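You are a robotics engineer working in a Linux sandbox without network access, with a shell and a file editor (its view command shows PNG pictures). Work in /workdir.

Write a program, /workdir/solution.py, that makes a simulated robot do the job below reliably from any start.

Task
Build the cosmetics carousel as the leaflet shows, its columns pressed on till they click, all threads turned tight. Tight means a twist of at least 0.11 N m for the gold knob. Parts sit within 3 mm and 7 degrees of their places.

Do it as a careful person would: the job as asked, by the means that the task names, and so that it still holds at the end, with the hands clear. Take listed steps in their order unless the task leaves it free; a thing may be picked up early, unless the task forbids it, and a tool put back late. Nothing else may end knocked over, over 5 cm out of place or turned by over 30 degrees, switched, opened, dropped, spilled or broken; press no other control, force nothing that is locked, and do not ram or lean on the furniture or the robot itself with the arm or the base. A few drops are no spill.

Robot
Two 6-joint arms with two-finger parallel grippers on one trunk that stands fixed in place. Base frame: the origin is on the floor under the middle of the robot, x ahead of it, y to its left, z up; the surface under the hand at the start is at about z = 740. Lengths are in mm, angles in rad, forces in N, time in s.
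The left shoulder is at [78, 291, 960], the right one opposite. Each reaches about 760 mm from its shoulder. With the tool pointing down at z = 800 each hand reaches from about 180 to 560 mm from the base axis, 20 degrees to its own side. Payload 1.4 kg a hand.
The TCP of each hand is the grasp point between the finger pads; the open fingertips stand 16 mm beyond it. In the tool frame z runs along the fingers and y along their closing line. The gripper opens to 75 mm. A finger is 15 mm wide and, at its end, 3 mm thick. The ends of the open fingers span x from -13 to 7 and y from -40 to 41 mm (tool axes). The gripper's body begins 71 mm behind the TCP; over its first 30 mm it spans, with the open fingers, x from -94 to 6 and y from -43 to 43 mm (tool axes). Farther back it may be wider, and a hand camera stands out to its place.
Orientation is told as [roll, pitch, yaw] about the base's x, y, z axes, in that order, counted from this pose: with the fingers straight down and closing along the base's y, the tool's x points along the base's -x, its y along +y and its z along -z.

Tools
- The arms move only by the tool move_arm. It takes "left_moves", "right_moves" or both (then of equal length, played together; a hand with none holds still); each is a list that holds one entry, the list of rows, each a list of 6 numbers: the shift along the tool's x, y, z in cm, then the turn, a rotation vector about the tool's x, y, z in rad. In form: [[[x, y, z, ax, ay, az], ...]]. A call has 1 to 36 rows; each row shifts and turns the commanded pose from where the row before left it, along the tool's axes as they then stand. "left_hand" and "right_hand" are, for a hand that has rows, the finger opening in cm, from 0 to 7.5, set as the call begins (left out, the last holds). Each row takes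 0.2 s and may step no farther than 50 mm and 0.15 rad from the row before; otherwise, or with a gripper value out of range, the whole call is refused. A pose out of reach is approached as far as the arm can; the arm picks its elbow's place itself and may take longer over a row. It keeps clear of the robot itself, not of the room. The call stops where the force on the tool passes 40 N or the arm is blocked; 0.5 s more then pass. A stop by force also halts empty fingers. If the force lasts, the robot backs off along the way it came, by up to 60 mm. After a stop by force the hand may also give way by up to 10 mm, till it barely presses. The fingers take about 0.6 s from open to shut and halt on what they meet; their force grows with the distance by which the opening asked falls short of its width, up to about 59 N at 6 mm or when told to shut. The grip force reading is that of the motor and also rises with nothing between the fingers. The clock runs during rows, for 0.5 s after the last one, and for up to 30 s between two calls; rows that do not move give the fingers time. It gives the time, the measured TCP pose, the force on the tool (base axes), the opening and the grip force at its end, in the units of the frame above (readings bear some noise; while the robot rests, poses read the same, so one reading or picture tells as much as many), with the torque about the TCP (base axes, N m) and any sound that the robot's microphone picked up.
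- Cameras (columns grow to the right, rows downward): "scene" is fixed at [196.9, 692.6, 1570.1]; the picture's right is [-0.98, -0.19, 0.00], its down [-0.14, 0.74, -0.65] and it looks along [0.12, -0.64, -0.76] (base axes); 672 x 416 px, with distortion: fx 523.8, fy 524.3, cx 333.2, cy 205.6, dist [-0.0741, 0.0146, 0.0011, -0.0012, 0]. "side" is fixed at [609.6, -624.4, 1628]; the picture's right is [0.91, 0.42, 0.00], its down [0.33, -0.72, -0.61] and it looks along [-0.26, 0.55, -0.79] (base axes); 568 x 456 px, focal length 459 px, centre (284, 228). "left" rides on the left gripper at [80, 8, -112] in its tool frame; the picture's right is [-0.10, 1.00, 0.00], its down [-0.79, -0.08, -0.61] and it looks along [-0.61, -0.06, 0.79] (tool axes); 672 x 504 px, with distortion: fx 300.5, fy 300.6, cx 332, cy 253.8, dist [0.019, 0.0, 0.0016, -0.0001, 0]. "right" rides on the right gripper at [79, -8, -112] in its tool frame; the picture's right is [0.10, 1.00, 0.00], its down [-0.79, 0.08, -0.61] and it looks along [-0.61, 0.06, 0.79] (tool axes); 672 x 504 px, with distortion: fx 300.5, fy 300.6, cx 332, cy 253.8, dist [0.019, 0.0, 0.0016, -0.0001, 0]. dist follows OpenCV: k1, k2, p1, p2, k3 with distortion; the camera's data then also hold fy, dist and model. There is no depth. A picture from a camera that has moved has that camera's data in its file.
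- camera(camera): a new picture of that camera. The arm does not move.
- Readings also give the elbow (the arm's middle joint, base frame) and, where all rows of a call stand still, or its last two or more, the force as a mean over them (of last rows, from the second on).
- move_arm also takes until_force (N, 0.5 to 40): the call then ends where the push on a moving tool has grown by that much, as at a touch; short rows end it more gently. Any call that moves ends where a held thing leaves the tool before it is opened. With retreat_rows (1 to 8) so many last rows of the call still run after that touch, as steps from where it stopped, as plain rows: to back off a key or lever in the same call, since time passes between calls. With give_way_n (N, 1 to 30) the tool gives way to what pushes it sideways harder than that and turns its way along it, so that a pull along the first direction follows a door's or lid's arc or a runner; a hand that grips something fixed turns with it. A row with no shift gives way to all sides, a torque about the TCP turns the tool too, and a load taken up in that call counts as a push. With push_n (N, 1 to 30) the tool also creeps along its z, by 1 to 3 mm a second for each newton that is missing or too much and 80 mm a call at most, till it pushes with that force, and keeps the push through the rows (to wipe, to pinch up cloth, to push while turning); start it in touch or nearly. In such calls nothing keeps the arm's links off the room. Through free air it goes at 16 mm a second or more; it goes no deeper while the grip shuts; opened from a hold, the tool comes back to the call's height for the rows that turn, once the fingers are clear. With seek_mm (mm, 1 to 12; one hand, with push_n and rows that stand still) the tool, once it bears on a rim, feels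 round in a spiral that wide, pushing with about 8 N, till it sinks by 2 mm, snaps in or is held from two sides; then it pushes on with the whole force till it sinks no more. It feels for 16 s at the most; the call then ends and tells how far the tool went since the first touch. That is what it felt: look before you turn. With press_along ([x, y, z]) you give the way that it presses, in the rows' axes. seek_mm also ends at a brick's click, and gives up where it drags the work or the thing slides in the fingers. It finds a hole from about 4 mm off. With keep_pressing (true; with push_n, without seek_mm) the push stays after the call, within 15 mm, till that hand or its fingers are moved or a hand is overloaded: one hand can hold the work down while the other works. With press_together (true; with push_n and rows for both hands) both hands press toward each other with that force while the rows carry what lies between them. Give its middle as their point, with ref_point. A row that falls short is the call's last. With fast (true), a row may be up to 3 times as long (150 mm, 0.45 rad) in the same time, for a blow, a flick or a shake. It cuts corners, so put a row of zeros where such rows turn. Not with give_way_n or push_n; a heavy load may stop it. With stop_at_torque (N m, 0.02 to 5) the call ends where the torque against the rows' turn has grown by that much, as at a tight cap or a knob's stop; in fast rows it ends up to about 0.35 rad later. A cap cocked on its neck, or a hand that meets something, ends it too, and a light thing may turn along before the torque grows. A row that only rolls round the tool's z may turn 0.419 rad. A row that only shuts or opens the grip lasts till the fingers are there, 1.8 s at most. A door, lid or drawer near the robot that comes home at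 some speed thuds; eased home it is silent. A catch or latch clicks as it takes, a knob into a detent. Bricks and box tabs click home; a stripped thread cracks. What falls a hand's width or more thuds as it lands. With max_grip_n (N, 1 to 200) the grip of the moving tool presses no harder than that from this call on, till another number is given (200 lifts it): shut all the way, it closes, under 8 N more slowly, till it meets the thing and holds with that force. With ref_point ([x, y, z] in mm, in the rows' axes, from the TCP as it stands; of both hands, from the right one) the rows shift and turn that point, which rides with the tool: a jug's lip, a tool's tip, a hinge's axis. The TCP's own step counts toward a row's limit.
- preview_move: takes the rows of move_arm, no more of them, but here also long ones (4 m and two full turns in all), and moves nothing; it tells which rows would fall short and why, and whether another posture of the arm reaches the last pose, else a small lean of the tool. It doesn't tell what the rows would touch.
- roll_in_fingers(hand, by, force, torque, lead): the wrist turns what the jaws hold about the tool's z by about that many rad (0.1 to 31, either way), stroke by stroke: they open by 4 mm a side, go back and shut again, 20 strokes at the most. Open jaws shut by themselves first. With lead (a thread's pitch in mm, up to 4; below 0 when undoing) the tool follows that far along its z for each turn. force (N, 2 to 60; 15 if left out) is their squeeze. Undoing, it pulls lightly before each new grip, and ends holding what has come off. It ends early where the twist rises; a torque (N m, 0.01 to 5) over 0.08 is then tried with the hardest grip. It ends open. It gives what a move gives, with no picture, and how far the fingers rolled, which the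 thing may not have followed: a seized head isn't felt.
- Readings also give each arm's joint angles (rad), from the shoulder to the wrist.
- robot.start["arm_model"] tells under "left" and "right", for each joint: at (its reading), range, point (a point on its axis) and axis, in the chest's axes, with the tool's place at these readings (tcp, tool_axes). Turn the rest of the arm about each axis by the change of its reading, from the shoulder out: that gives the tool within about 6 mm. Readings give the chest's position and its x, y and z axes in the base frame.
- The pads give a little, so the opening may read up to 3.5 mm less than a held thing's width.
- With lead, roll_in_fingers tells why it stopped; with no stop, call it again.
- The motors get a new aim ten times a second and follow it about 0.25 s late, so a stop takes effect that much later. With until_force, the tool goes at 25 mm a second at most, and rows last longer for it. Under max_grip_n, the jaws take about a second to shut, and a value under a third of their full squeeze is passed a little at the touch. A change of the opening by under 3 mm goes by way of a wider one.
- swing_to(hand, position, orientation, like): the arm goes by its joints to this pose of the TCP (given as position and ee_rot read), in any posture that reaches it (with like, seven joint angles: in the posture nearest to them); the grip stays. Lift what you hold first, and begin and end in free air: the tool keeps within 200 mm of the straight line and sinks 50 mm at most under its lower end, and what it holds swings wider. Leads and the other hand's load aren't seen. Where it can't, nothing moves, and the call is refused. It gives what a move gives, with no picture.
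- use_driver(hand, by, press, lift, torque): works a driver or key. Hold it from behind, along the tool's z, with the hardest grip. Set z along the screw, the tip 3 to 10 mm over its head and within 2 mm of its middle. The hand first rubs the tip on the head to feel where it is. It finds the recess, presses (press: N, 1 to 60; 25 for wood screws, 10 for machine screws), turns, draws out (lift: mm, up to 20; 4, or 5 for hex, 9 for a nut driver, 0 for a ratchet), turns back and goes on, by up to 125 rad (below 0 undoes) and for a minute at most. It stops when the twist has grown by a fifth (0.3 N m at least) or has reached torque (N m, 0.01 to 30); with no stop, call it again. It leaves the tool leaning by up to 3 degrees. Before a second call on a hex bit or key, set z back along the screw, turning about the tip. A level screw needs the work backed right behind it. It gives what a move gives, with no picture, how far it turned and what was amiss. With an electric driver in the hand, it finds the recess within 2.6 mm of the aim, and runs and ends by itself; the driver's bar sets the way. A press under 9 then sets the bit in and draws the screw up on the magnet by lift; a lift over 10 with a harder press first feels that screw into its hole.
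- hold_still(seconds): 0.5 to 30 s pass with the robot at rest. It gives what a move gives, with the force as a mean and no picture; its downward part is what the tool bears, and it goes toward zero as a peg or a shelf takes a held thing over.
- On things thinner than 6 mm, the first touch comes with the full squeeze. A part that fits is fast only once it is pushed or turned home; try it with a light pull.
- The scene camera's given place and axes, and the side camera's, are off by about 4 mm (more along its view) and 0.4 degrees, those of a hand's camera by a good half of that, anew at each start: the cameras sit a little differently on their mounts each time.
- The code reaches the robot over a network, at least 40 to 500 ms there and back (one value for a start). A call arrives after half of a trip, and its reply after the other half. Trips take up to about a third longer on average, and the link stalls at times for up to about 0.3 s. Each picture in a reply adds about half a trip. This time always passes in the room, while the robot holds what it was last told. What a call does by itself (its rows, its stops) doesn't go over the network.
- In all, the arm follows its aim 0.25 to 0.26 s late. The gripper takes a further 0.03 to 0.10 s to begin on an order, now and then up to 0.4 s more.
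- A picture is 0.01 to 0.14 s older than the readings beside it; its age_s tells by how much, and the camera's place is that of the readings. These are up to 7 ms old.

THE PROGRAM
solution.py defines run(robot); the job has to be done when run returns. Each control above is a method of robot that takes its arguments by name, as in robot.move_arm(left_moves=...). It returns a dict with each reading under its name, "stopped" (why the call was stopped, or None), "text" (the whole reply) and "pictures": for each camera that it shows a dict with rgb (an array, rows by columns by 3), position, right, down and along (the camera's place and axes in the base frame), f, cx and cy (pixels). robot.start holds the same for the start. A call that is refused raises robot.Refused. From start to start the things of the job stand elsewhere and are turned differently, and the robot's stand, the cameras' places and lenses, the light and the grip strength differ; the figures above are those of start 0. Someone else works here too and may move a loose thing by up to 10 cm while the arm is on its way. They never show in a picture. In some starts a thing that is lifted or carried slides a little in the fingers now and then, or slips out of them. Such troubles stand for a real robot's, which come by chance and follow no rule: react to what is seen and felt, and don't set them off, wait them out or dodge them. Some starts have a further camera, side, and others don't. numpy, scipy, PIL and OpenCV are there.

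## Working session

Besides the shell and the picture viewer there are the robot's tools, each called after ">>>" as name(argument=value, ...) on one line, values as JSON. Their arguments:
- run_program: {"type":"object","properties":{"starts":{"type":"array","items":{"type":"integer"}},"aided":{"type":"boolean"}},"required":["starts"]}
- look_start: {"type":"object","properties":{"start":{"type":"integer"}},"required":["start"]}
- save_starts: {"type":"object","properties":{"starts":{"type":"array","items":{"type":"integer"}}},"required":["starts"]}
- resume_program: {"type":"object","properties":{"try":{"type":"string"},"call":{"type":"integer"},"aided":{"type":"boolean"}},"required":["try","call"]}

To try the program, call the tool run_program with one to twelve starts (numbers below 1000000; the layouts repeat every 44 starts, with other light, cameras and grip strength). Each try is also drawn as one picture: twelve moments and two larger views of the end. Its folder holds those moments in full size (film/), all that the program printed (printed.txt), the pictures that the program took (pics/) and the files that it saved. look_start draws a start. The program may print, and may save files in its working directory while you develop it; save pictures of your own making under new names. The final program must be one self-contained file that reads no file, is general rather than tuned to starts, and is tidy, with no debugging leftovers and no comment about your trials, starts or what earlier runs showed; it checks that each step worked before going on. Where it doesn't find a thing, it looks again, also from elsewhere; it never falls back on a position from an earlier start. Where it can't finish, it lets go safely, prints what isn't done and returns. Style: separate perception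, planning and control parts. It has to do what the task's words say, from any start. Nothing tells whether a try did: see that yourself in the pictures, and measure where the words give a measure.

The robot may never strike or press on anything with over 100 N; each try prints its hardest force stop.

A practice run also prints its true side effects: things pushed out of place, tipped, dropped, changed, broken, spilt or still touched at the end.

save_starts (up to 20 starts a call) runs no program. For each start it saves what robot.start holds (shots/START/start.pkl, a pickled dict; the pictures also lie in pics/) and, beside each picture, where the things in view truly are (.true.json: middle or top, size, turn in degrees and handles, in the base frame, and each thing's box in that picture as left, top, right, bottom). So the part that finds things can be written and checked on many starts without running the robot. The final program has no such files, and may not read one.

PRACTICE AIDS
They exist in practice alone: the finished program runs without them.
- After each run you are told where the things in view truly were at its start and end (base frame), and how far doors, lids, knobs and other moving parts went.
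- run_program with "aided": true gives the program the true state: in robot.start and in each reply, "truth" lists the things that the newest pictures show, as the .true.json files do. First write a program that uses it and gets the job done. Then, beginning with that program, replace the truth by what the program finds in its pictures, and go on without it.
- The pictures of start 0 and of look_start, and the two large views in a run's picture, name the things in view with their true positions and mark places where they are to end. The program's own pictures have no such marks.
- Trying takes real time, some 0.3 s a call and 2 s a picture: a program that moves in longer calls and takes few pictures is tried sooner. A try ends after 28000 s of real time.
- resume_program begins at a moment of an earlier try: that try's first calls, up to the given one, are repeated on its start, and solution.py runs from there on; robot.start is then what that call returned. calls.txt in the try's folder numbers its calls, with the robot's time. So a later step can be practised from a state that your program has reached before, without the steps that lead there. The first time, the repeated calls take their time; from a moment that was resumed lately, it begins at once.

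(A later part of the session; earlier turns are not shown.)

```bash
cd /workdir; cat dev/src/e_planning.py
```

```text
# ======================================================================================
# Planning
# ======================================================================================

# Balls that enclose the robot: (x, z, radius) along a finger, and (x, y, z, radius) on each link.
FINGER_BALLS = np.array([(4.5, 13.8, 3), (-5.5, 13.8, 3), (4, 7, 3), (-11, 7, 3), (3.5, -2, 3.5), (-7, -2, 3.5),
                         (-17, -2, 3.5), (2, -16, 4.5), (-13, -16, 4.5), (-27, -16, 4.5), (-2, -38, 8),
                         (-21, -38, 8), (-39, -38, 8), (-5, -60, 12), (-30, -60, 12), (-54, -60, 12)])
LINK_BALLS = {
    1: [(0, 0, z, 45) for z in (160, 212, 264)],
    2: [(-ELBOW_OFFSET, 0, z, 40) for z in range(0, 246, 49)],
    3: [(0, 0, 74, 40), (-62, 0, 74, 40)],
    6: [(x, y, -86, 17) for x in (-9, -32, -56, -79) for y in (-28, 0, 28)]
       + [(-87, y, -78, 9) for y in (-36, -14, 14, 36)] + [(-1, y, -78, 9) for y in (-36, 36)]
       + [(-44, 0, -122, 36), (50, 0, -120, 12), (85, 8, -119, 21), (85, -8, -119, 21)],
}
LEAFLET_GAP, LEAFLET_SLOPE, WALL_GAP = 35.0, 1.0, 170.0  # how the room closes in beyond the mat
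BRUSH = 1.5  # how far a plan may take the fingertips into the mat or the table
BACK_OFF = 45.0  # how far the open hand stands back from a grip
HEEDED = 30.0  # things farther off than this are no concern
REGRIP_COST = 6.0
STROKE_STEP = 0.1


def robot_balls(linkage, q, gap, load=None):
    """The centres and radii of balls round an arm and what it holds."""
    x, z, radius = FINGER_BALLS.T
    hand = [np.c_[x, side * (gap / 2 + radius), z, radius] for side in (1, -1)]
    if load:
        points = placed(load.pose, np.r_[load.shape.corners, load.shape.inside][::2])
        hand.append(np.c_[points, np.full(len(points), 0.15 * load.shape.size)])
    balls = [(link, np.array(b, float)) for link, b in [*LINK_BALLS.items(), (6, np.vstack(hand))]]
    frames = linkage.frames(q)
    return (np.concatenate([placed(frames[link], b[:, :3]) for link, b in balls], axis=-2),
            np.concatenate([b[:, 3] for _, b in balls]))


def opening(width):
    """How far the fingers open for a thing of this width."""
    return min(75.0, width + (17 if width > 40 else 13))


def symmetries(kind):
    return turn(Z, np.arange(0, 2 * np.pi - 0.01, kind.period or np.pi / 12))


def grips(kind):
    """The ways to hold a kind of part: each a width, tool poses in the part's axes, and a drawback."""
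    height, width, _ = kind.hold
    all_round = pointing(0, np.radians(np.arange(-180, 180, 7.5))) @ shift(-PAD)
    from_above = all_round[all_round[:, 2, 2] < -0.3]
    ways = [(width, rise(height) @ (all_round if kind in (*COLUMNS, KNOB) else from_above), 0)]
    if kind in COLUMNS:
        ways += [(width, rise(0.6 * height) @ all_round, 0.2), (width, rise(6) @ all_round, 1)]
    if kind in DIVIDERS:
        ways.append((width, shift([kind.shape.corners[:, 0].min() + 14, 0, height + 2]) @ from_above, 0.5))
    if kind is SHORT_COLUMN:
        end_to_end = shift(kind.shape.centre) @ turn(X, [[QUARTER], [-QUARTER]]) @ all_round
        ways.append((49, end_to_end.reshape(-1, 4, 4), 1))
    return ways


def shortest_way(costs, start, goal):
    """The nodes along the cheapest way through a table of costs; None if there is no way."""
    total, before = dijkstra(np.where(np.isfinite(costs), costs + 1e-6, 0), indices=start, return_predecessors=True)
    if np.isinf(total[goal]):
        return None
    way = [goal]
    while way[0] != start:
        way.insert(0, before[way[0]])
    return way


@dataclass
class Transfer:
    """How to pick a thing up, and where to set it down for a new grip if it can't go straight home."""
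    side: str
    grip: np.ndarray
    width: float
    skew: float = 0.0  # by how much the hand comes askew; the thing turns square as the fingers close
    stopover: np.ndarray = None

    def tool(self, pose):
        """The tool's pose for taking the thing at this pose."""
        tool = pose @ self.grip
        return spun(tool, placed(tool, [PAD])[..., 0, :], self.skew) if self.skew else tool

    @property
    def span(self):
        return self.width + 38 * abs(self.skew)


class Planner:
    """Chooses grips, postures and routes. It moves nothing."""

    def __init__(self, scene):
        self.scene = scene
        self.ghosts = []

    @contextmanager
    def imagining(self, poses, ghosts=()):
        """Lets plans be made as if things had other poses, or further bodies stood there."""
        actual = {thing: thing.pose for thing in poses}
        for thing in poses:
            thing.pose = poses[thing]
        self.ghosts = list(ghosts)
        yield
        self.ghosts = []
        for thing in poses:
            thing.pose = actual[thing]

    def azimuth(self, side, point):
        return np.arctan2(*(point - origin(self.scene.linkages[side].base))[1::-1])

    def posture(self, side, radius, inward, height, heading=0.0, tilt=0.15):
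        """A posture told from the arm's own base, with angles counted toward the robot's middle."""
        linkage, sense = self.scene.arms[side].nominal, -SIDES[side]
        over_base = shift([*origin(linkage.base)[:2], height]) @ turn(Z, sense * inward)
        return linkage.solve(over_base @ shift([radius, 0, 0]) @ pointing(sense * heading, tilt))

    def parked(self, side):
        return self.posture(side, 250, -0.5, 1030)

    def overlook(self, side, spot, heading):
        """A posture well above everything from which the hand's camera has a spot of the table before it."""
        linkage = self.scene.arms[side].nominal
        for tilt in np.arange(0.1, 1.2, 0.1):
            turned = pointing(self.azimuth(side, spot) + heading, tilt)
            q = linkage.solve(shift(spot) @ turned @ shift([30, 0, -190 / np.cos(tilt) - 30 * np.tan(tilt)]))
            if joint_room(q) > 0.1:
                return q
        return self.parked(side)

    def room(self, centres, radii, ignore=()):
        """How far each ball stays from the table, the leaflets, the wall and the things."""
        mat, mat_pose = self.scene.mat
        height = centres[..., 2] - TABLE_TOP
        short = mat.corners[:, 0].max() - (centres - origin(mat_pose)) @ mat_pose[:3, 0]
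        leaflet = (short + LEAFLET_GAP) * np.sin(LEAFLET_SLOPE) + height * np.cos(LEAFLET_SLOPE)
        room = np.min([height + BRUSH, leaflet, short + WALL_GAP], axis=0)
        for shape, pose in self.scene.bodies(but=ignore) + self.ghosts + [(mat, rise(-BRUSH) @ mat_pose)]:
            corners, margin = placed(pose, shape.corners), (radii + HEEDED)[..., None]
            near = np.all((centres > corners.min(axis=0) - margin) & (centres < corners.max(axis=0) + margin), -1)
            if near.any():
                room[near] = np.minimum(room[near], shape.distance(placed(inverse(pose), centres[near])))
        return np.minimum(room - radii, HEEDED)

    def clearance(self, side, q, gap, load=None, ignore=(), other_q=None):
        """How far each ball of an arm stays from everything, and from where the robot would stop it as too
        near itself."""
        centres, radii = robot_balls(self.scene.linkages[side], q, gap, load)
        room = self.room(centres, radii, [*ignore, self.scene.held(side)])
        other = self.scene.arms[OTHER[side]]
        others, other_radii = robot_balls(other.nominal, other.q if other_q is None else other_q, other.gap)
        apart = (cdist(centres.reshape(-1, 3), others) - other_radii).min(axis=1).reshape(room.shape)
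        as_read = robot_balls(self.scene.arms[side].nominal, q, gap, load)[0]
        return np.min([room, apart - radii - 10, PLATFORM.distance(as_read) - radii - 5 * (radii < 15)], axis=0)

    def strain(self, side, tools, gap, load=None, ignore=()):
        """How awkward each pose of the tool is; infinite where the arm can't take it."""
        strain = np.full(tools.shape[:-2], np.inf)
        able = tools[..., 2, 2] < -0.2
        q = self.scene.linkages[side].solve(tools[able])
        able[able] = within = joint_room(q) > 0.04
        if within.any():
            q = q[within]
            room = self.clearance(side, q, gap, load, ignore, self.parked(OTHER[side]))
            cost = (np.arccos(-tools[able][:, 2, 2].clip(-1, 1)) / 0.7) ** 2 + 0.15 * norm(q[:, 4:]) ** 2
            cost += np.exp(-joint_room(q) / 0.15) + 6 * np.exp((JOINT_LOW[2] - q[:, 2]) / 0.22)
            cost += 0.15 * np.exp(-np.maximum(room, 0) / 6).sum(axis=1)
            strain[able] = np.where(room.min(axis=1) > -0.5, cost, np.inf)
        return strain

    def handling(self, side, thing, tools, width, lift):
        """How awkward it is to take or leave the thing with each pose of the tool."""
        cost = self.strain(side, tools, opening(width), ignore=[thing])
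        for station, gap in ((tools, width), (tools @ rise(-BACK_OFF), opening(width)), (rise(lift) @ tools, width)):
            able = np.isfinite(cost)
            cost[able] += 0.2 * self.strain(side, station[able], gap, ignore=[thing])
        return cost

    def options(self, thing, places, lift, skew=0.0):
        """The cost of each kind of grip at each place, and those grips as they suit the first place."""
        costs, transfers = [], []
        for side, (width, poses, drawback) in itertools.product(SIDES, grips(thing.kind)):
            every = Transfer(side, symmetries(thing.kind) @ poses[:, None], width, skew * (width < 30))
            cost = self.handling(side, thing, every.tool(places[:, None, None]), every.span, lift)
            costs.append(cost.min(axis=2) + drawback + 4 * abs(skew))
            transfers += [replace(every, grip=alike[best]) for alike, best in zip(every.grip, cost[0].argmin(axis=1))]
        return np.hstack(costs), transfers

    def pickings(self, thing, lift):
        """The cost of each kind of grip on the thing where it is, and those grips."""
        skews = (0, 0.35, -0.35, 0.7, -0.7, 1, -1) if thing.kind in COLUMNS else (0,)
        costs, transfers = zip(*(self.options(thing, thing.pose[None], lift, skew) for skew in skews))
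        costs = np.vstack(costs)
        return costs.min(axis=0), [transfers[best][i] for i, best in enumerate(costs.argmin(axis=0))]

    def stopovers(self, thing):
        """Poses in which the thing could rest on free parts of the mat."""
        mat, mat_pose = self.scene.mat
        size = thing.shape.size
        half_x, half_y = mat.corners.max(axis=0)[:2] - 0.5 * size - 15
        spots = placed(mat_pose, np.transpose(grid(np.linspace(-half_x, half_x, 21),
                                                   np.linspace(-half_y, half_y, 45), [MAT_TOP + 3])))
        free = np.min([shape.distance(placed(inverse(pose) @ rise([0, 25]), spots))
                       for shape, pose in self.scene.bodies(but=[thing]) + self.ghosts], axis=(0, 1)) - size
        chosen = []
        while len(chosen) < 8 and free.max() > 4:
            chosen.append(spots[free.argmax()] - 3 * UP)
            free[norm(spots - chosen[-1]) < 90] = 0
        tips = (0, 90, 180) if thing.kind in (*COLUMNS, KNOB) else (0,)
        rests = np.concatenate([resting(range(0, 360 if tip == 90 or thing.kind in DIVIDERS else 90, 30), [tip]) for tip in tips])
        return (shift(np.reshape(chosen, (-1, 1, 3))) @ grounded(thing.shape, rests)).reshape(-1, 4, 4)

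    def transfer(self, thing, goals, lift):
        """The first step of the best way to bring the thing to one of the goals; None if there is none."""
        costs, transfers = self.pickings(thing, lift)
        places, costs = [thing.pose, goals[0]], np.array([costs, self.options(thing, goals, lift)[0].min(axis=0)])
        if costs.sum(axis=0).min() > (8 if thing.kind in DIVIDERS else 2) * REGRIP_COST:
            places = np.r_[places, self.stopovers(thing)]
            costs = np.r_[costs, self.options(thing, places, 25)[0][2:]]
        hops = np.array([(cost + costs).min(axis=1) for cost in costs]) + REGRIP_COST
        way = shortest_way(hops, 0, 1)
        if way is None:
            return None
        best = transfers[np.argmin(costs[0] + costs[way[1]])]
        return replace(best, stopover=places[way[1]] if len(way) > 2 else None)

    def in_the_way(self, thing, tower):
        """Whether a tower that is yet to be built would cover the thing, or make it hard to take."""
        apart = norm(placed(inverse(tower[1]) @ thing.pose, thing.shape.corners)[:, :2]).min()
        with self.imagining({}, [tower]):
            later = self.pickings(thing, 25)[0].min()
        return apart < tower[0].corners[:, 0].max() + 7 or later > self.pickings(thing, 25)[0].min() + REGRIP_COST

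    def aside(self, thing, tower):
        """A transfer to where the thing is out of the tower's way and handy to take; None if there is none."""
        now, transfers = self.pickings(thing, 25)
        with self.imagining({}, [tower]):
            places = np.r_[[thing.pose], self.stopovers(thing)]
            there = self.options(thing, places, 25)[0]
        costs = (now + there).min(axis=1) + there.min(axis=1) + REGRIP_COST * lean_of(places)
        costs[0] = np.inf
        if np.isinf(costs.min()):
            return None
        return replace(transfers[np.argmin(now + there[costs.argmin()])], stopover=places[costs.argmin()])

    def turning(self, thing, goals, lift, carousel):
        """The first part of a turn of the carousel that makes the thing's goals on it much easier to
        reach, and a grip on the carousel's top part to do that with; None if there is none."""
        top, centre = carousel[0], origin(carousel[0].pose)
        width, holds, _ = grips(top.kind)[0]
        holds = np.concatenate(symmetries(top.kind)[:, None] @ holds)
        sides = [side for side in SIDES if side != thing.holder]
        taking = None if thing.holder else self.pickings(thing, lift)[0]

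        def turned(angle):
            return self.imagining({part: spun(part.pose, centre, angle) for part in carousel})

        def reaching(angle):
            with turned(angle):
                if thing.holder:
                    return self.leavings(thing, spun(goals, centre, angle), lift)[0].min()
                leaving = self.options(thing, spun(goals, centre, angle), lift)[0]
                return min((taking + leaving).min(), 3 * (leaving.min() + REGRIP_COST))

        def holding(angle):
            with turned(angle):
                return np.array([self.handling(side, top, top.pose @ holds, width, 0) for side in sides])

        if reaching(0) < 1.3 * REGRIP_COST:
            return None
        whole = min(np.arange(-7, 8) * 0.42, key=lambda angle: reaching(angle) + abs(angle) + 2 * bool(angle))
        for angle in whole / np.arange(1, 5) if whole and np.isfinite(reaching(whole)) else ():
            costs = holding(0) + holding(angle / 2) + holding(angle)
            if costs.min() < 8 * REGRIP_COST:
                side, hold = np.unravel_index(costs.argmin(), costs.shape)
                return angle, Transfer(sides[side], holds[hold], width)
        return None

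    def screwing(self, knob, dividers):
        """How one hand holds the carousel by a divider while the other strokes the knob round as far as
        it can: that divider, the hold on it, and the stroke as turns of the tool. None if there is no way."""
        head, best, best_score = placed(knob.pose, [KNOB.hold[0] * UP])[0], None, -np.inf
        outer_corner = shift(TALL_DIVIDER.shape.corners.max(axis=0) * [1, 0, 1] - [9, 0, 18])
        pinches = outer_corner @ pointing(np.pi, np.radians(np.arange(35, 70, 4))) @ shift(-PAD)
        pinches = np.concatenate(symmetries(TALL_DIVIDER)[:, None] @ pinches)
        for side, other in OTHER.items():
            headings = self.azimuth(side, head) + STROKE_STEP * np.arange(16, -17, -1)
            tilts = np.radians(np.arange(0, 76, 7.5))
            turns = pointing(headings, tilts[:, None])
            q = self.scene.linkages[side].solve(shift(head) @ turns @ shift(-PAD))
            able = (joint_room(q) > 0.15) & (q[..., 2] > 0.7)
            for divider in dividers:
                costs = self.handling(other, divider, divider.pose @ pinches, TALL_DIVIDER.hold[1], 0)
                for pinch, cost in zip(pinches[np.isfinite(costs)], costs[np.isfinite(costs)]):
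                    free, holding = able.copy(), self.scene.linkages[other].solve(divider.pose @ pinch)
                    free[able] = self.clearance(side, q[able], opening(KNOB.hold[1]), None, [knob], holding).min(1) > 3
                    for tilt, row, free_row in zip(tilts, turns, free):
                        stretches = np.cumsum(~free_row)
                        stroke = row[free_row & (stretches == np.bincount(stretches, free_row).argmax())]
                        score = np.log(len(stroke) + 1) - 0.5 * tilt ** 2 - 0.02 * cost
                        if len(stroke) > 6 and score > best_score:
                            best, best_score = (divider, Transfer(other, pinch, TALL_DIVIDER.hold[1]), stroke), score
        return best

    def leavings(self, thing, goals, lift):
        """The cost of leaving a held thing, as it sits in the fingers, in each way at each goal; and those poses."""
        poses = np.array(goals)[:, None] @ symmetries(thing.kind)
        width = self.scene.arms[thing.holder].gap + 2
        tools = poses @ inverse(thing.pose)
        return np.minimum(self.handling(thing.holder, thing, rise(3) @ tools, width, lift - 3),
                          self.strain(thing.holder, rise(lift) @ tools, width) + 30), poses

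    def placing(self, thing, goals, lift):
        """The best of the goals for a held thing, and its index."""
        cost, poses = self.leavings(thing, goals, lift)
        best = np.unravel_index(cost.argmin(), cost.shape)
        return (poses[best], best[0]) if np.isfinite(cost[best]) else (None, None)

    def straight(self, side, q, by):
        """Postures that shift the tool along a straight line, as far as it reaches."""
        linkage = self.scene.linkages[side]
        line = linkage.solve(shift(np.linspace(0, 1, 7)[:, None] * by) @ linkage.tool(q))
        return np.r_[[q], line[1:][np.cumprod(joint_room(line[1:]) > 0.02) > 0]]

    def route(self, side, goal, gap):
        """Postures that lead the arm and what it holds to the goal, clear of everything; or None."""
        linkage, start = self.scene.linkages[side], self.scene.arms[side].q
        load = self.scene.held(side)
        nodes = [start, goal, self.parked(side)]
        up, back = grid([0, 35, 80, 150, 240], [0, 60, 150])
        for tool in linkage.tool(np.array([start, goal])):
            inward = unit((origin(linkage.base) - origin(tool)) * [1, 1, 0])
            nodes.extend(linkage.solve(shift(np.outer(up, UP) + np.outer(back, inward))[1:] @ tool))
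        nodes = np.array(nodes[:2] + [q for q in nodes[2:] if joint_room(q) > 0.04])
        tightest = min(0.0, self.clearance(side, nodes[:2], gap, load).min() - 1)
        lengths = cdist(*[nodes * [500, 500, 450, 250, 180, 100]] * 2)
        costs, checked = lengths + 60, set()
        while way := shortest_way(costs, 0, 1):
            unchecked = set(itertools.pairwise(way)) - checked
            if not unchecked:
                return nodes[way[1:]]
            for a, b in unchecked:
                postures = np.linspace(nodes[a], nodes[b], int(lengths[a, b] / 15) + 3)
                room = self.clearance(side, postures, gap, load).min(axis=1)
                crowding = 25 * lengths[a, b] * np.mean((1 - room / HEEDED) ** 3)
                costs[a, b] += crowding if room.min() > tightest else np.inf
            checked |= unchecked
        return None

    def viewpoint(self, view, points, turns, near, used=()):
        """A posture from which the hand that took this view would see the points well: with one of the
        tool's turns, not far from the posture near, and away from eyes already used. None if none does."""
        side, linkage = view.side, self.scene.linkages[view.side]
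        load, middle = self.scene.held(side), points.mean(axis=0)
        mask = view.open.copy()
        if load:
            view.cover(mask, placed(linkage.tool(view.q) @ load.pose, load.shape.corners))
        mask = cv2.blur(mask, (41, 41), borderType=cv2.BORDER_CONSTANT)
        across, down, distance = grid([-0.75, -0.4, 0, 0.4, 0.75], [-0.55, -0.3, 0], [170, 220, 280, 360, 460])
        sights = unit(np.c_[across, down, np.ones(len(down))]) * distance[:, None]
        tools = (shift(middle) @ turns[:, None] @ shift(-placed(linkage.mount, sights))).reshape(-1, 4, 4)
        q = linkage.solve(tools)
        q = q[joint_room(q) > 0.06]
        q = q[self.clearance(side, q, self.scene.arms[side].gap, load).min(axis=1, initial=HEEDED) > 18]
        if not len(q):
            return None
        cameras = linkage.camera(q)
        shown = sample(mask, view.project(placed(view.pose @ inverse(cameras), points)))
        cost = norm(origin(cameras) - middle) / 300 + 0.35 * norm(q - near)
        for eye in used:
            cost += 1.5 * np.exp(-(norm(unit(origin(cameras) - middle) - unit(eye - middle)) / 0.3) ** 2)
        best = np.argsort(cost - 3 * shown.mean(axis=1))[:25]
        for i, (shape, pose) in itertools.product(best, self.scene.bodies(but=[load])):
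            if shape.distance(placed(inverse(pose), [middle]))[0] > 5:
                local = placed(inverse(pose), np.r_[[origin(cameras[i])], points])
                shown[i] *= ~shape.hides(local[0], local[1:])
        return q[min(best, key=lambda i: cost[i] - 3 * shown[i].mean())]

    def last_turns(self, side, carried, goal, girth):
        """How the shoulder's lift and the wrist alone must turn to bring a pose that the tool carries
        to the goal. girth tells how much its turn about the upright counts."""
        arm, linkage = self.scene.arms[side], self.scene.linkages[side]
        joints, weight = [1, 3, 4, 5], np.array([1, 1, 1, 10, 10, girth])
        change = np.zeros(6)
        for _ in range(3):
            pose = linkage.tool(arm.q + change, arm.slack) @ carried
            rows = linkage.jacobian(arm.q + change, origin(pose))[:, joints] * weight[:, None]
            miss = twist_between(pose, goal) * weight
            change[joints] += np.linalg.solve(rows.T @ rows + 25 * np.eye(4), rows.T @ miss - 25 * change[joints])
        return change
```

```bash
cd /workdir; sed -n 1,290p dev/src/f_control.py
```

```text
# ======================================================================================
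# Control
# ======================================================================================

ROW_SHIFT, ROW_TURN, CALL_ROWS = 48.0, 0.145, 36
FRICTION = np.array([9.7, 5.9, 8.0, 15, 16.5, 17.5]) / 1e3  # how far a moving joint trails its aim
LOAD_FRICTION = np.array([0, 1.63, 1.8, 4, 4, 0]) / 1e3  # and how much more for each N m that it bears
PULSE_GAIN = np.array([0.8, 0.8, 0.8, 1.25, 1.25, 1.25])
GRIP_TOLERANCE = np.array([1, 0.004, 1, 0.005, 0.005, 0.012])
HOVER = 6.0
EMPTY_GAP = 1.5
LIGHT_FORCE, CLICK_FORCES = 4.0, (8, 13, 18, 24)
KNOB_SEAT = 20.2  # its height on the brush plate
THREAD_LENGTH, THREAD_TURN = 7.3, 38.0  # how far it sinks on its stud, and in how many rad
SCREWING_GRIP, TIGHTENING_GRIPS = 14, (21, 23, 25, 27, 29)  # these slip before the thread can strip
TIGHT = 0.14  # N m
SEARCH_PATTERN = [(0, 0), (0, 0), (0, 1), (0, -1), (1, 0), (-1, 0)]


class Trouble(Exception):
    """A step did not work."""


class Arm:
    """Drives one arm by its joints, making up for their friction."""

    def __init__(self, robot, side, sounds):
        self.robot, self.side, self.sounds = robot, side, sounds
        self.nominal = Linkage(side)
        self.friction_trim = np.zeros((2, 6))  # for turning up and down
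        self.pulse_trim = np.zeros((2, 6))
        self.load = 0.0
        self.slack = np.zeros(6)
        self.q = None
        self.read(robot.start)
        self.aim = self.q.copy()

    def read(self, reply):
        """Takes the readings from a reply. The pose tells the joints more finely than they do."""
        self.sounds.append(str(reply.get("heard")))
        pose = shift(reply[f"{self.side}_position"])
        pose[:3, :3] = Rotation.from_euler("xyz", reply[f"{self.side}_ee_rot"]).as_matrix()
        pose = pose @ pointing(0, 0)
        j, s = reply[f"{self.side}_joint angles"], -SIDES[self.side]
        q = np.array([s * j[0], j[1], j[3], j[4], s * (j[5] - QUARTER), s * j[6]])
        weight = np.repeat([0.02, 2.5], 3)
        rows = self.nominal.jacobian(q, origin(pose)) * weight[:, None]
        miss = twist_between(self.nominal.tool(q), pose) * weight
        q = q + np.linalg.solve(rows.T @ rows + np.eye(6), rows.T @ miss)
        if self.q is not None:
            self.slack = np.clip(self.slack + (q - self.q) / 0.003, -1, 1)
        self.q = q
        self.gap = reply[f"{self.side}_finger_gap"]

    def resync(self):
        """Makes the commanded pose known again. Rows are steps, so their small errors add up."""
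        q = self.q
        pose = self.nominal.tool(q) @ inverse(pointing(0, 0))
        angles = Rotation.from_matrix(pose[:3, :3]).as_euler("xyz")
        with suppress(self.robot.Refused):
            self.read(self.robot.swing_to(hand=self.side, position=origin(pose).tolist(), orientation=angles.tolist()))
            self.aim = q

    def steps(self, aims):
        """The tool's step from each aim to the next, in its own axes, and each one's size in rows."""
        poses = self.nominal.tool(np.array(aims))
        steps = twist_between(np.eye(4), inverse(poses[:-1]) @ poses[1:])
        return steps, np.maximum(norm(steps[:, :3]) / ROW_SHIFT, norm(steps[:, 3:]) / ROW_TURN)

    def bearing(self, q, force):
        """How far the aim must lead each joint for the fingertips to push with this force."""
        pad = placed(self.nominal.tool(q), [PAD])[0]
        return force @ self.nominal.jacobian(q, pad)[:3] / 1e3 / STIFFNESS

    def play(self, aims, gap=None, **options):
        """Commands one set of joint angles a row."""
        aims = [q + self.bearing(q, self.load * UP) for q in aims]
        rows = [self.aim]
        for aim, size in zip(aims, self.steps([self.aim, *aims])[1]):
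            rows.extend(np.linspace(rows[-1], aim, int(1.2 * size if size > 1 else 0) + 2)[1:])
        steps = self.steps(rows)[0] * np.repeat([0.1, 1], 3)
        if gap is not None:
            options[f"{self.side}_hand"] = float(np.clip(gap, 0, 75)) / 10
        for first in range(0, len(steps), CALL_ROWS):
            options[f"{self.side}_moves"] = [steps[first:first + CALL_ROWS].tolist()]
            reply = self.robot.move_arm(**options)
            self.read(reply)
            if reply["stopped"] or any("out of reach" in key for key in reply):
                self.aim = self.q
                self.resync()
                raise Trouble(f"the {self.side} arm stopped: {reply['stopped'] or 'out of reach'}")
        self.aim = rows[-1]

    def friction(self, q, way):
        """How far the aim must lead each joint to keep it going this way."""
        lead = FRICTION + LOAD_FRICTION * np.abs(gravity_load(q))
        return way * (lead + np.where(way > 0, *self.friction_trim))

    def follow(self, legs, gap=None):
        """Runs along legs, each a list of postures and a pace, and comes to rest unstrained."""
        path = [self.q]
        for postures, pace in legs:
            postures = np.array([path[-1], *postures])
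            sizes = np.maximum(self.steps(postures)[1],
                               np.abs(np.diff(postures, axis=0)).max(axis=1) / 0.16)
            along = np.r_[0, np.cumsum(sizes + 1e-6)]
            count = int(1.5 * along[-1] / pace) + 2
            eased = along[-1] * (1 - np.cos(np.linspace(0, np.pi, count + 1)[1:])) / 2
            path.extend(np.transpose([np.interp(eased, along, joint) for joint in postures.T]))
        path = np.array(path)
        way, ways, ahead = np.zeros(6), [], path[-1]
        for q in path[-2::-1]:
            way = np.where(np.abs(ahead - q) > 0.003, np.sign(ahead - q), way)
            ahead = np.clip(ahead, q - 0.003, q + 0.003)
            ways.insert(0, way)
        for i in range(1, len(ways)):
            ways[i] = np.where(ways[i] == 0, ways[i - 1], ways[i])
        aims = path[1:] + self.friction(path[1:], np.array(ways))
        self.play([self.q + 0.9 * self.friction(self.q, ways[0]), *aims, aims[-1], path[-1]], gap)
        way = ways[-1]
        far = np.max((path[-1] - path[-12:]) * way, axis=0) > 0.02
        self.slack = np.where(far, way, self.slack)
        lag = np.clip((path[-1] - self.q) * way, -0.006, 0.006) * far
        self.friction_trim += 0.25 * lag * np.array([way > 0, way < 0])
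        self.friction_trim = np.clip(self.friction_trim, -0.008, 0.008)

    def nudge(self, change, tolerance):
        """Turns joints by a few mrad with short pulses. Friction holds the others where they are."""
        goal, wanted = self.q + change, change != 0
        self.pulse_trim *= 0.8
        for _ in range(5):
            before, left = self.q, (goal - self.q) * wanted
            way = np.sign(left) * (np.abs(left) > tolerance)
            if not way.any() or np.abs(goal - self.q)[~wanted].max() > 0.008:
                return
            lead = 0.8 * self.friction(before, way) + way * np.where(way > 0, *self.pulse_trim)
            pulse = before + lead + PULSE_GAIN * left * np.abs(way)
            self.play([pulse, pulse, before + left * np.abs(way)])
            short = np.clip((goal - self.q) * way, -0.004, 0.004) + 0.002 * ((self.q - before) * way < 0.0005)
            self.pulse_trim = np.clip(self.pulse_trim + 0.6 * short * [way > 0, way < 0], -0.01, 0.012)

    def press(self, q, force):
        """Builds up a force from the posture q and keeps it on."""
        aim = q + self.bearing(q, force)
        self.play([*np.linspace(self.aim, aim, 5)[1:], aim])

    def relax(self):
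        self.play(np.linspace(self.aim, self.q, 4)[1:])

    def stroke(self, postures, push, pace):
        """Turns what the fingers hold while pushing it down; gives the twist that this took at the end."""
        self.load = -push
        self.follow([(postures, pace)])
        twist = STIFFNESS * (postures[-1] - self.q) @ (postures[-1] - postures[-2]) / STROKE_STEP
        self.load = 0.0
        self.relax()
        return twist

    def grip(self, gap, force=200):
        """Opens or shuts the fingers with the arm at rest."""
        self.read(self.robot.move_arm(**{f"{self.side}_moves": [[[0] * 6]], f"{self.side}_hand": gap / 10},
                                      max_grip_n=force))

    def picture(self):
        reply = self.robot.camera(camera=self.side)
        self.sounds.append(str(reply.get("heard")))
        return reply["pictures"][self.side]


class Hands:
    """The things that the two hands can do: go, look, take, set down, fit."""

    def __init__(self, robot):
        self.sounds = []
        self.arms = {side: Arm(robot, side, self.sounds) for side in SIDES}
        self.scene = Scene(self.arms, robot.start["pictures"])
        self.planner = Planner(self.scene)
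        self.views = {}
        for side in SIDES:
            self.scene.find_fingers(side, robot.start["pictures"][side])

    def go(self, side, q, gap=None, then=()):
        """Takes an arm to a posture by a free route, and on along further legs."""
        arm = self.arms[side]
        reachable = q is not None and joint_room(q) > 0.02
        route = self.planner.route(side, q, max(arm.gap, gap or 0)) if reachable else None
        if route is None:
            raise Trouble(f"the {side} arm finds no free way")
        pace = 0.65 if self.scene.held(side) else 0.9
        arm.resync()
        arm.follow([([stop], pace) for stop in route] + list(then), gap)

    def park(self, side):
        q = self.planner.parked(side)
        if np.abs(q - self.arms[side].q).max() > 0.1:
            self.go(side, q)

    def slide(self, side, by, pace=0.3):
        arm = self.arms[side]
        arm.follow([(self.planner.straight(side, arm.q, by), pace)])

    def look(self, side):
        self.views[side] = view = self.scene.view(side, self.arms[side].picture())
        self.scene.observe(view)
        return view

    def survey(self):
        """Looks over the table with both hands; learns the arms' errors and where everything is."""
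        scene, planner, views = self.scene, self.planner, []

        def picture_from(side, q, gap):
            self.arms[side].follow([([q], 0.8)], gap)
            picture = self.arms[side].picture()
            scene.find_fingers(side, picture)
            self.views[side] = scene.view(side, picture)
            views.append(self.views[side])

        for side in SIDES:
            picture_from(side, planner.posture(side, 280, -0.25, 1000, 0, -0.08), 75)
        for side in SIDES:
            picture_from(side, planner.posture(side, 330, 0.85, 990, -0.5, 0), 75)
            picture_from(side, planner.posture(side, 250, 0.5, 980, 0.3, -0.2), 0)
            picture_from(side, planner.posture(side, 300, 0.0, 990, -0.3, 0.1), 0)
        scene.mat = find_mat(views)
        if scene.mat is None:
            raise Trouble("the mat with the parts is not in sight")
        for side, sense in SIDES.items():
            for x, y, heading in ((70, 250, -0.3), (90, 40, -0.4), (-50, 120, 0.5)):
                spot = placed(scene.mat[1], [[x, sense * y, MAT_TOP]])[0]
                picture_from(side, planner.overlook(side, spot, -sense * heading), 0)
            self.arms[side].follow([([planner.parked(side)], 0.8)])
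        views.sort(key=lambda view: view.side)
        scene.calibrate(views)
        loose = [thing for thing in scene.things if not thing.base]
        scene.search([thing for thing in loose if thing.shape.size > 50], views)
        scene.mat = find_mat(views)
        scene.search([thing for thing in loose if thing.lost], views)

    def find(self, thing):
        """Looks for a lost thing: round where it was last seen, then all over the table."""
        scene, views = self.scene, []
        spots = [] if thing.pose is None else [origin(thing.pose) * [1, 1, 0] + MAT_TOP * UP] * 3
        table = placed(scene.mat[1], np.transpose(grid([-100, 110], [-390, -130, 130, 390], [MAT_TOP])))
        spots += sorted(table, key=lambda spot: norm(spot - spots[0]) if spots else spot[1])
        for spot, heading in zip(spots, itertools.cycle([0.7, -0.7, 0])):
            side = min(SIDES, key=lambda side: bool(scene.held(side)) - SIDES[side] * spot[1] / 1e4)
            with suppress(Trouble):
                self.park(OTHER[side])
                self.go(side, self.planner.overlook(side, spot, heading), 0)
                views.append(self.look(side))
            if thing.lost and len(views) > 1:
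                scene.search([thing], views[-5:])
            if not thing.lost:
                return
        for lost in scene.stack(thing):
            lost.pose = None
        raise Trouble(f"the {thing.kind.name} is nowhere to be seen")

    def look_closer(self, side, thing, used):
        """Looks at a thing from another place than the eyes already used."""
        used.append(self.views[side].eye)
        heading, tilt = grid(self.planner.azimuth(side, origin(thing.pose)) + np.array([-0.7, 0, 0.7]), [0.1, 0.6, 1.1])
        self.go(side, self.planner.viewpoint(self.views[side], placed(thing.pose, thing.shape.corners),
                                             pointing(heading, tilt), self.arms[side].q, used))
        self.look(side)

    def clasp(self, thing, transfer, force=200):
        """Closes a hand's fingers on a thing where it is."""
        side, scene = transfer.side, self.scene
        arm = self.arms[side]
        for _ in range(2):
            ready = transfer.tool(thing.pose) @ rise(-BACK_OFF)
            self.go(side, scene.linkages[side].solve(ready), opening(transfer.span))
            self.look(side)
            if not thing.seen:
                thing.misses += 2
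                raise Trouble(f"the {thing.kind.name} is not where it was")
            goal = transfer.tool(thing.pose)
            if norm(origin(goal @ rise(-BACK_OFF)) - origin(ready)) < 8:
                break
        q = scene.linkages[side].solve(goal)
        if joint_room(q) < 0.02:
            raise Trouble(f"the {thing.kind.name} is out of reach")
        arm.follow([(self.planner.straight(side, q, -0.7 * BACK_OFF * goal[:3, 2])[::-1], 0.22)])
        arm.nudge(self.planner.last_turns(side, shift(PAD), goal @ shift(PAD), 30), GRIP_TOLERANCE)
        lying = inverse(scene.tool(side)) @ goal @ inverse(transfer.grip)
        arm.grip(0, force)
        self.touched(thing)
        if not -4.5 < arm.gap - transfer.width < 2:
            self.let_go(side, transfer.span)
```

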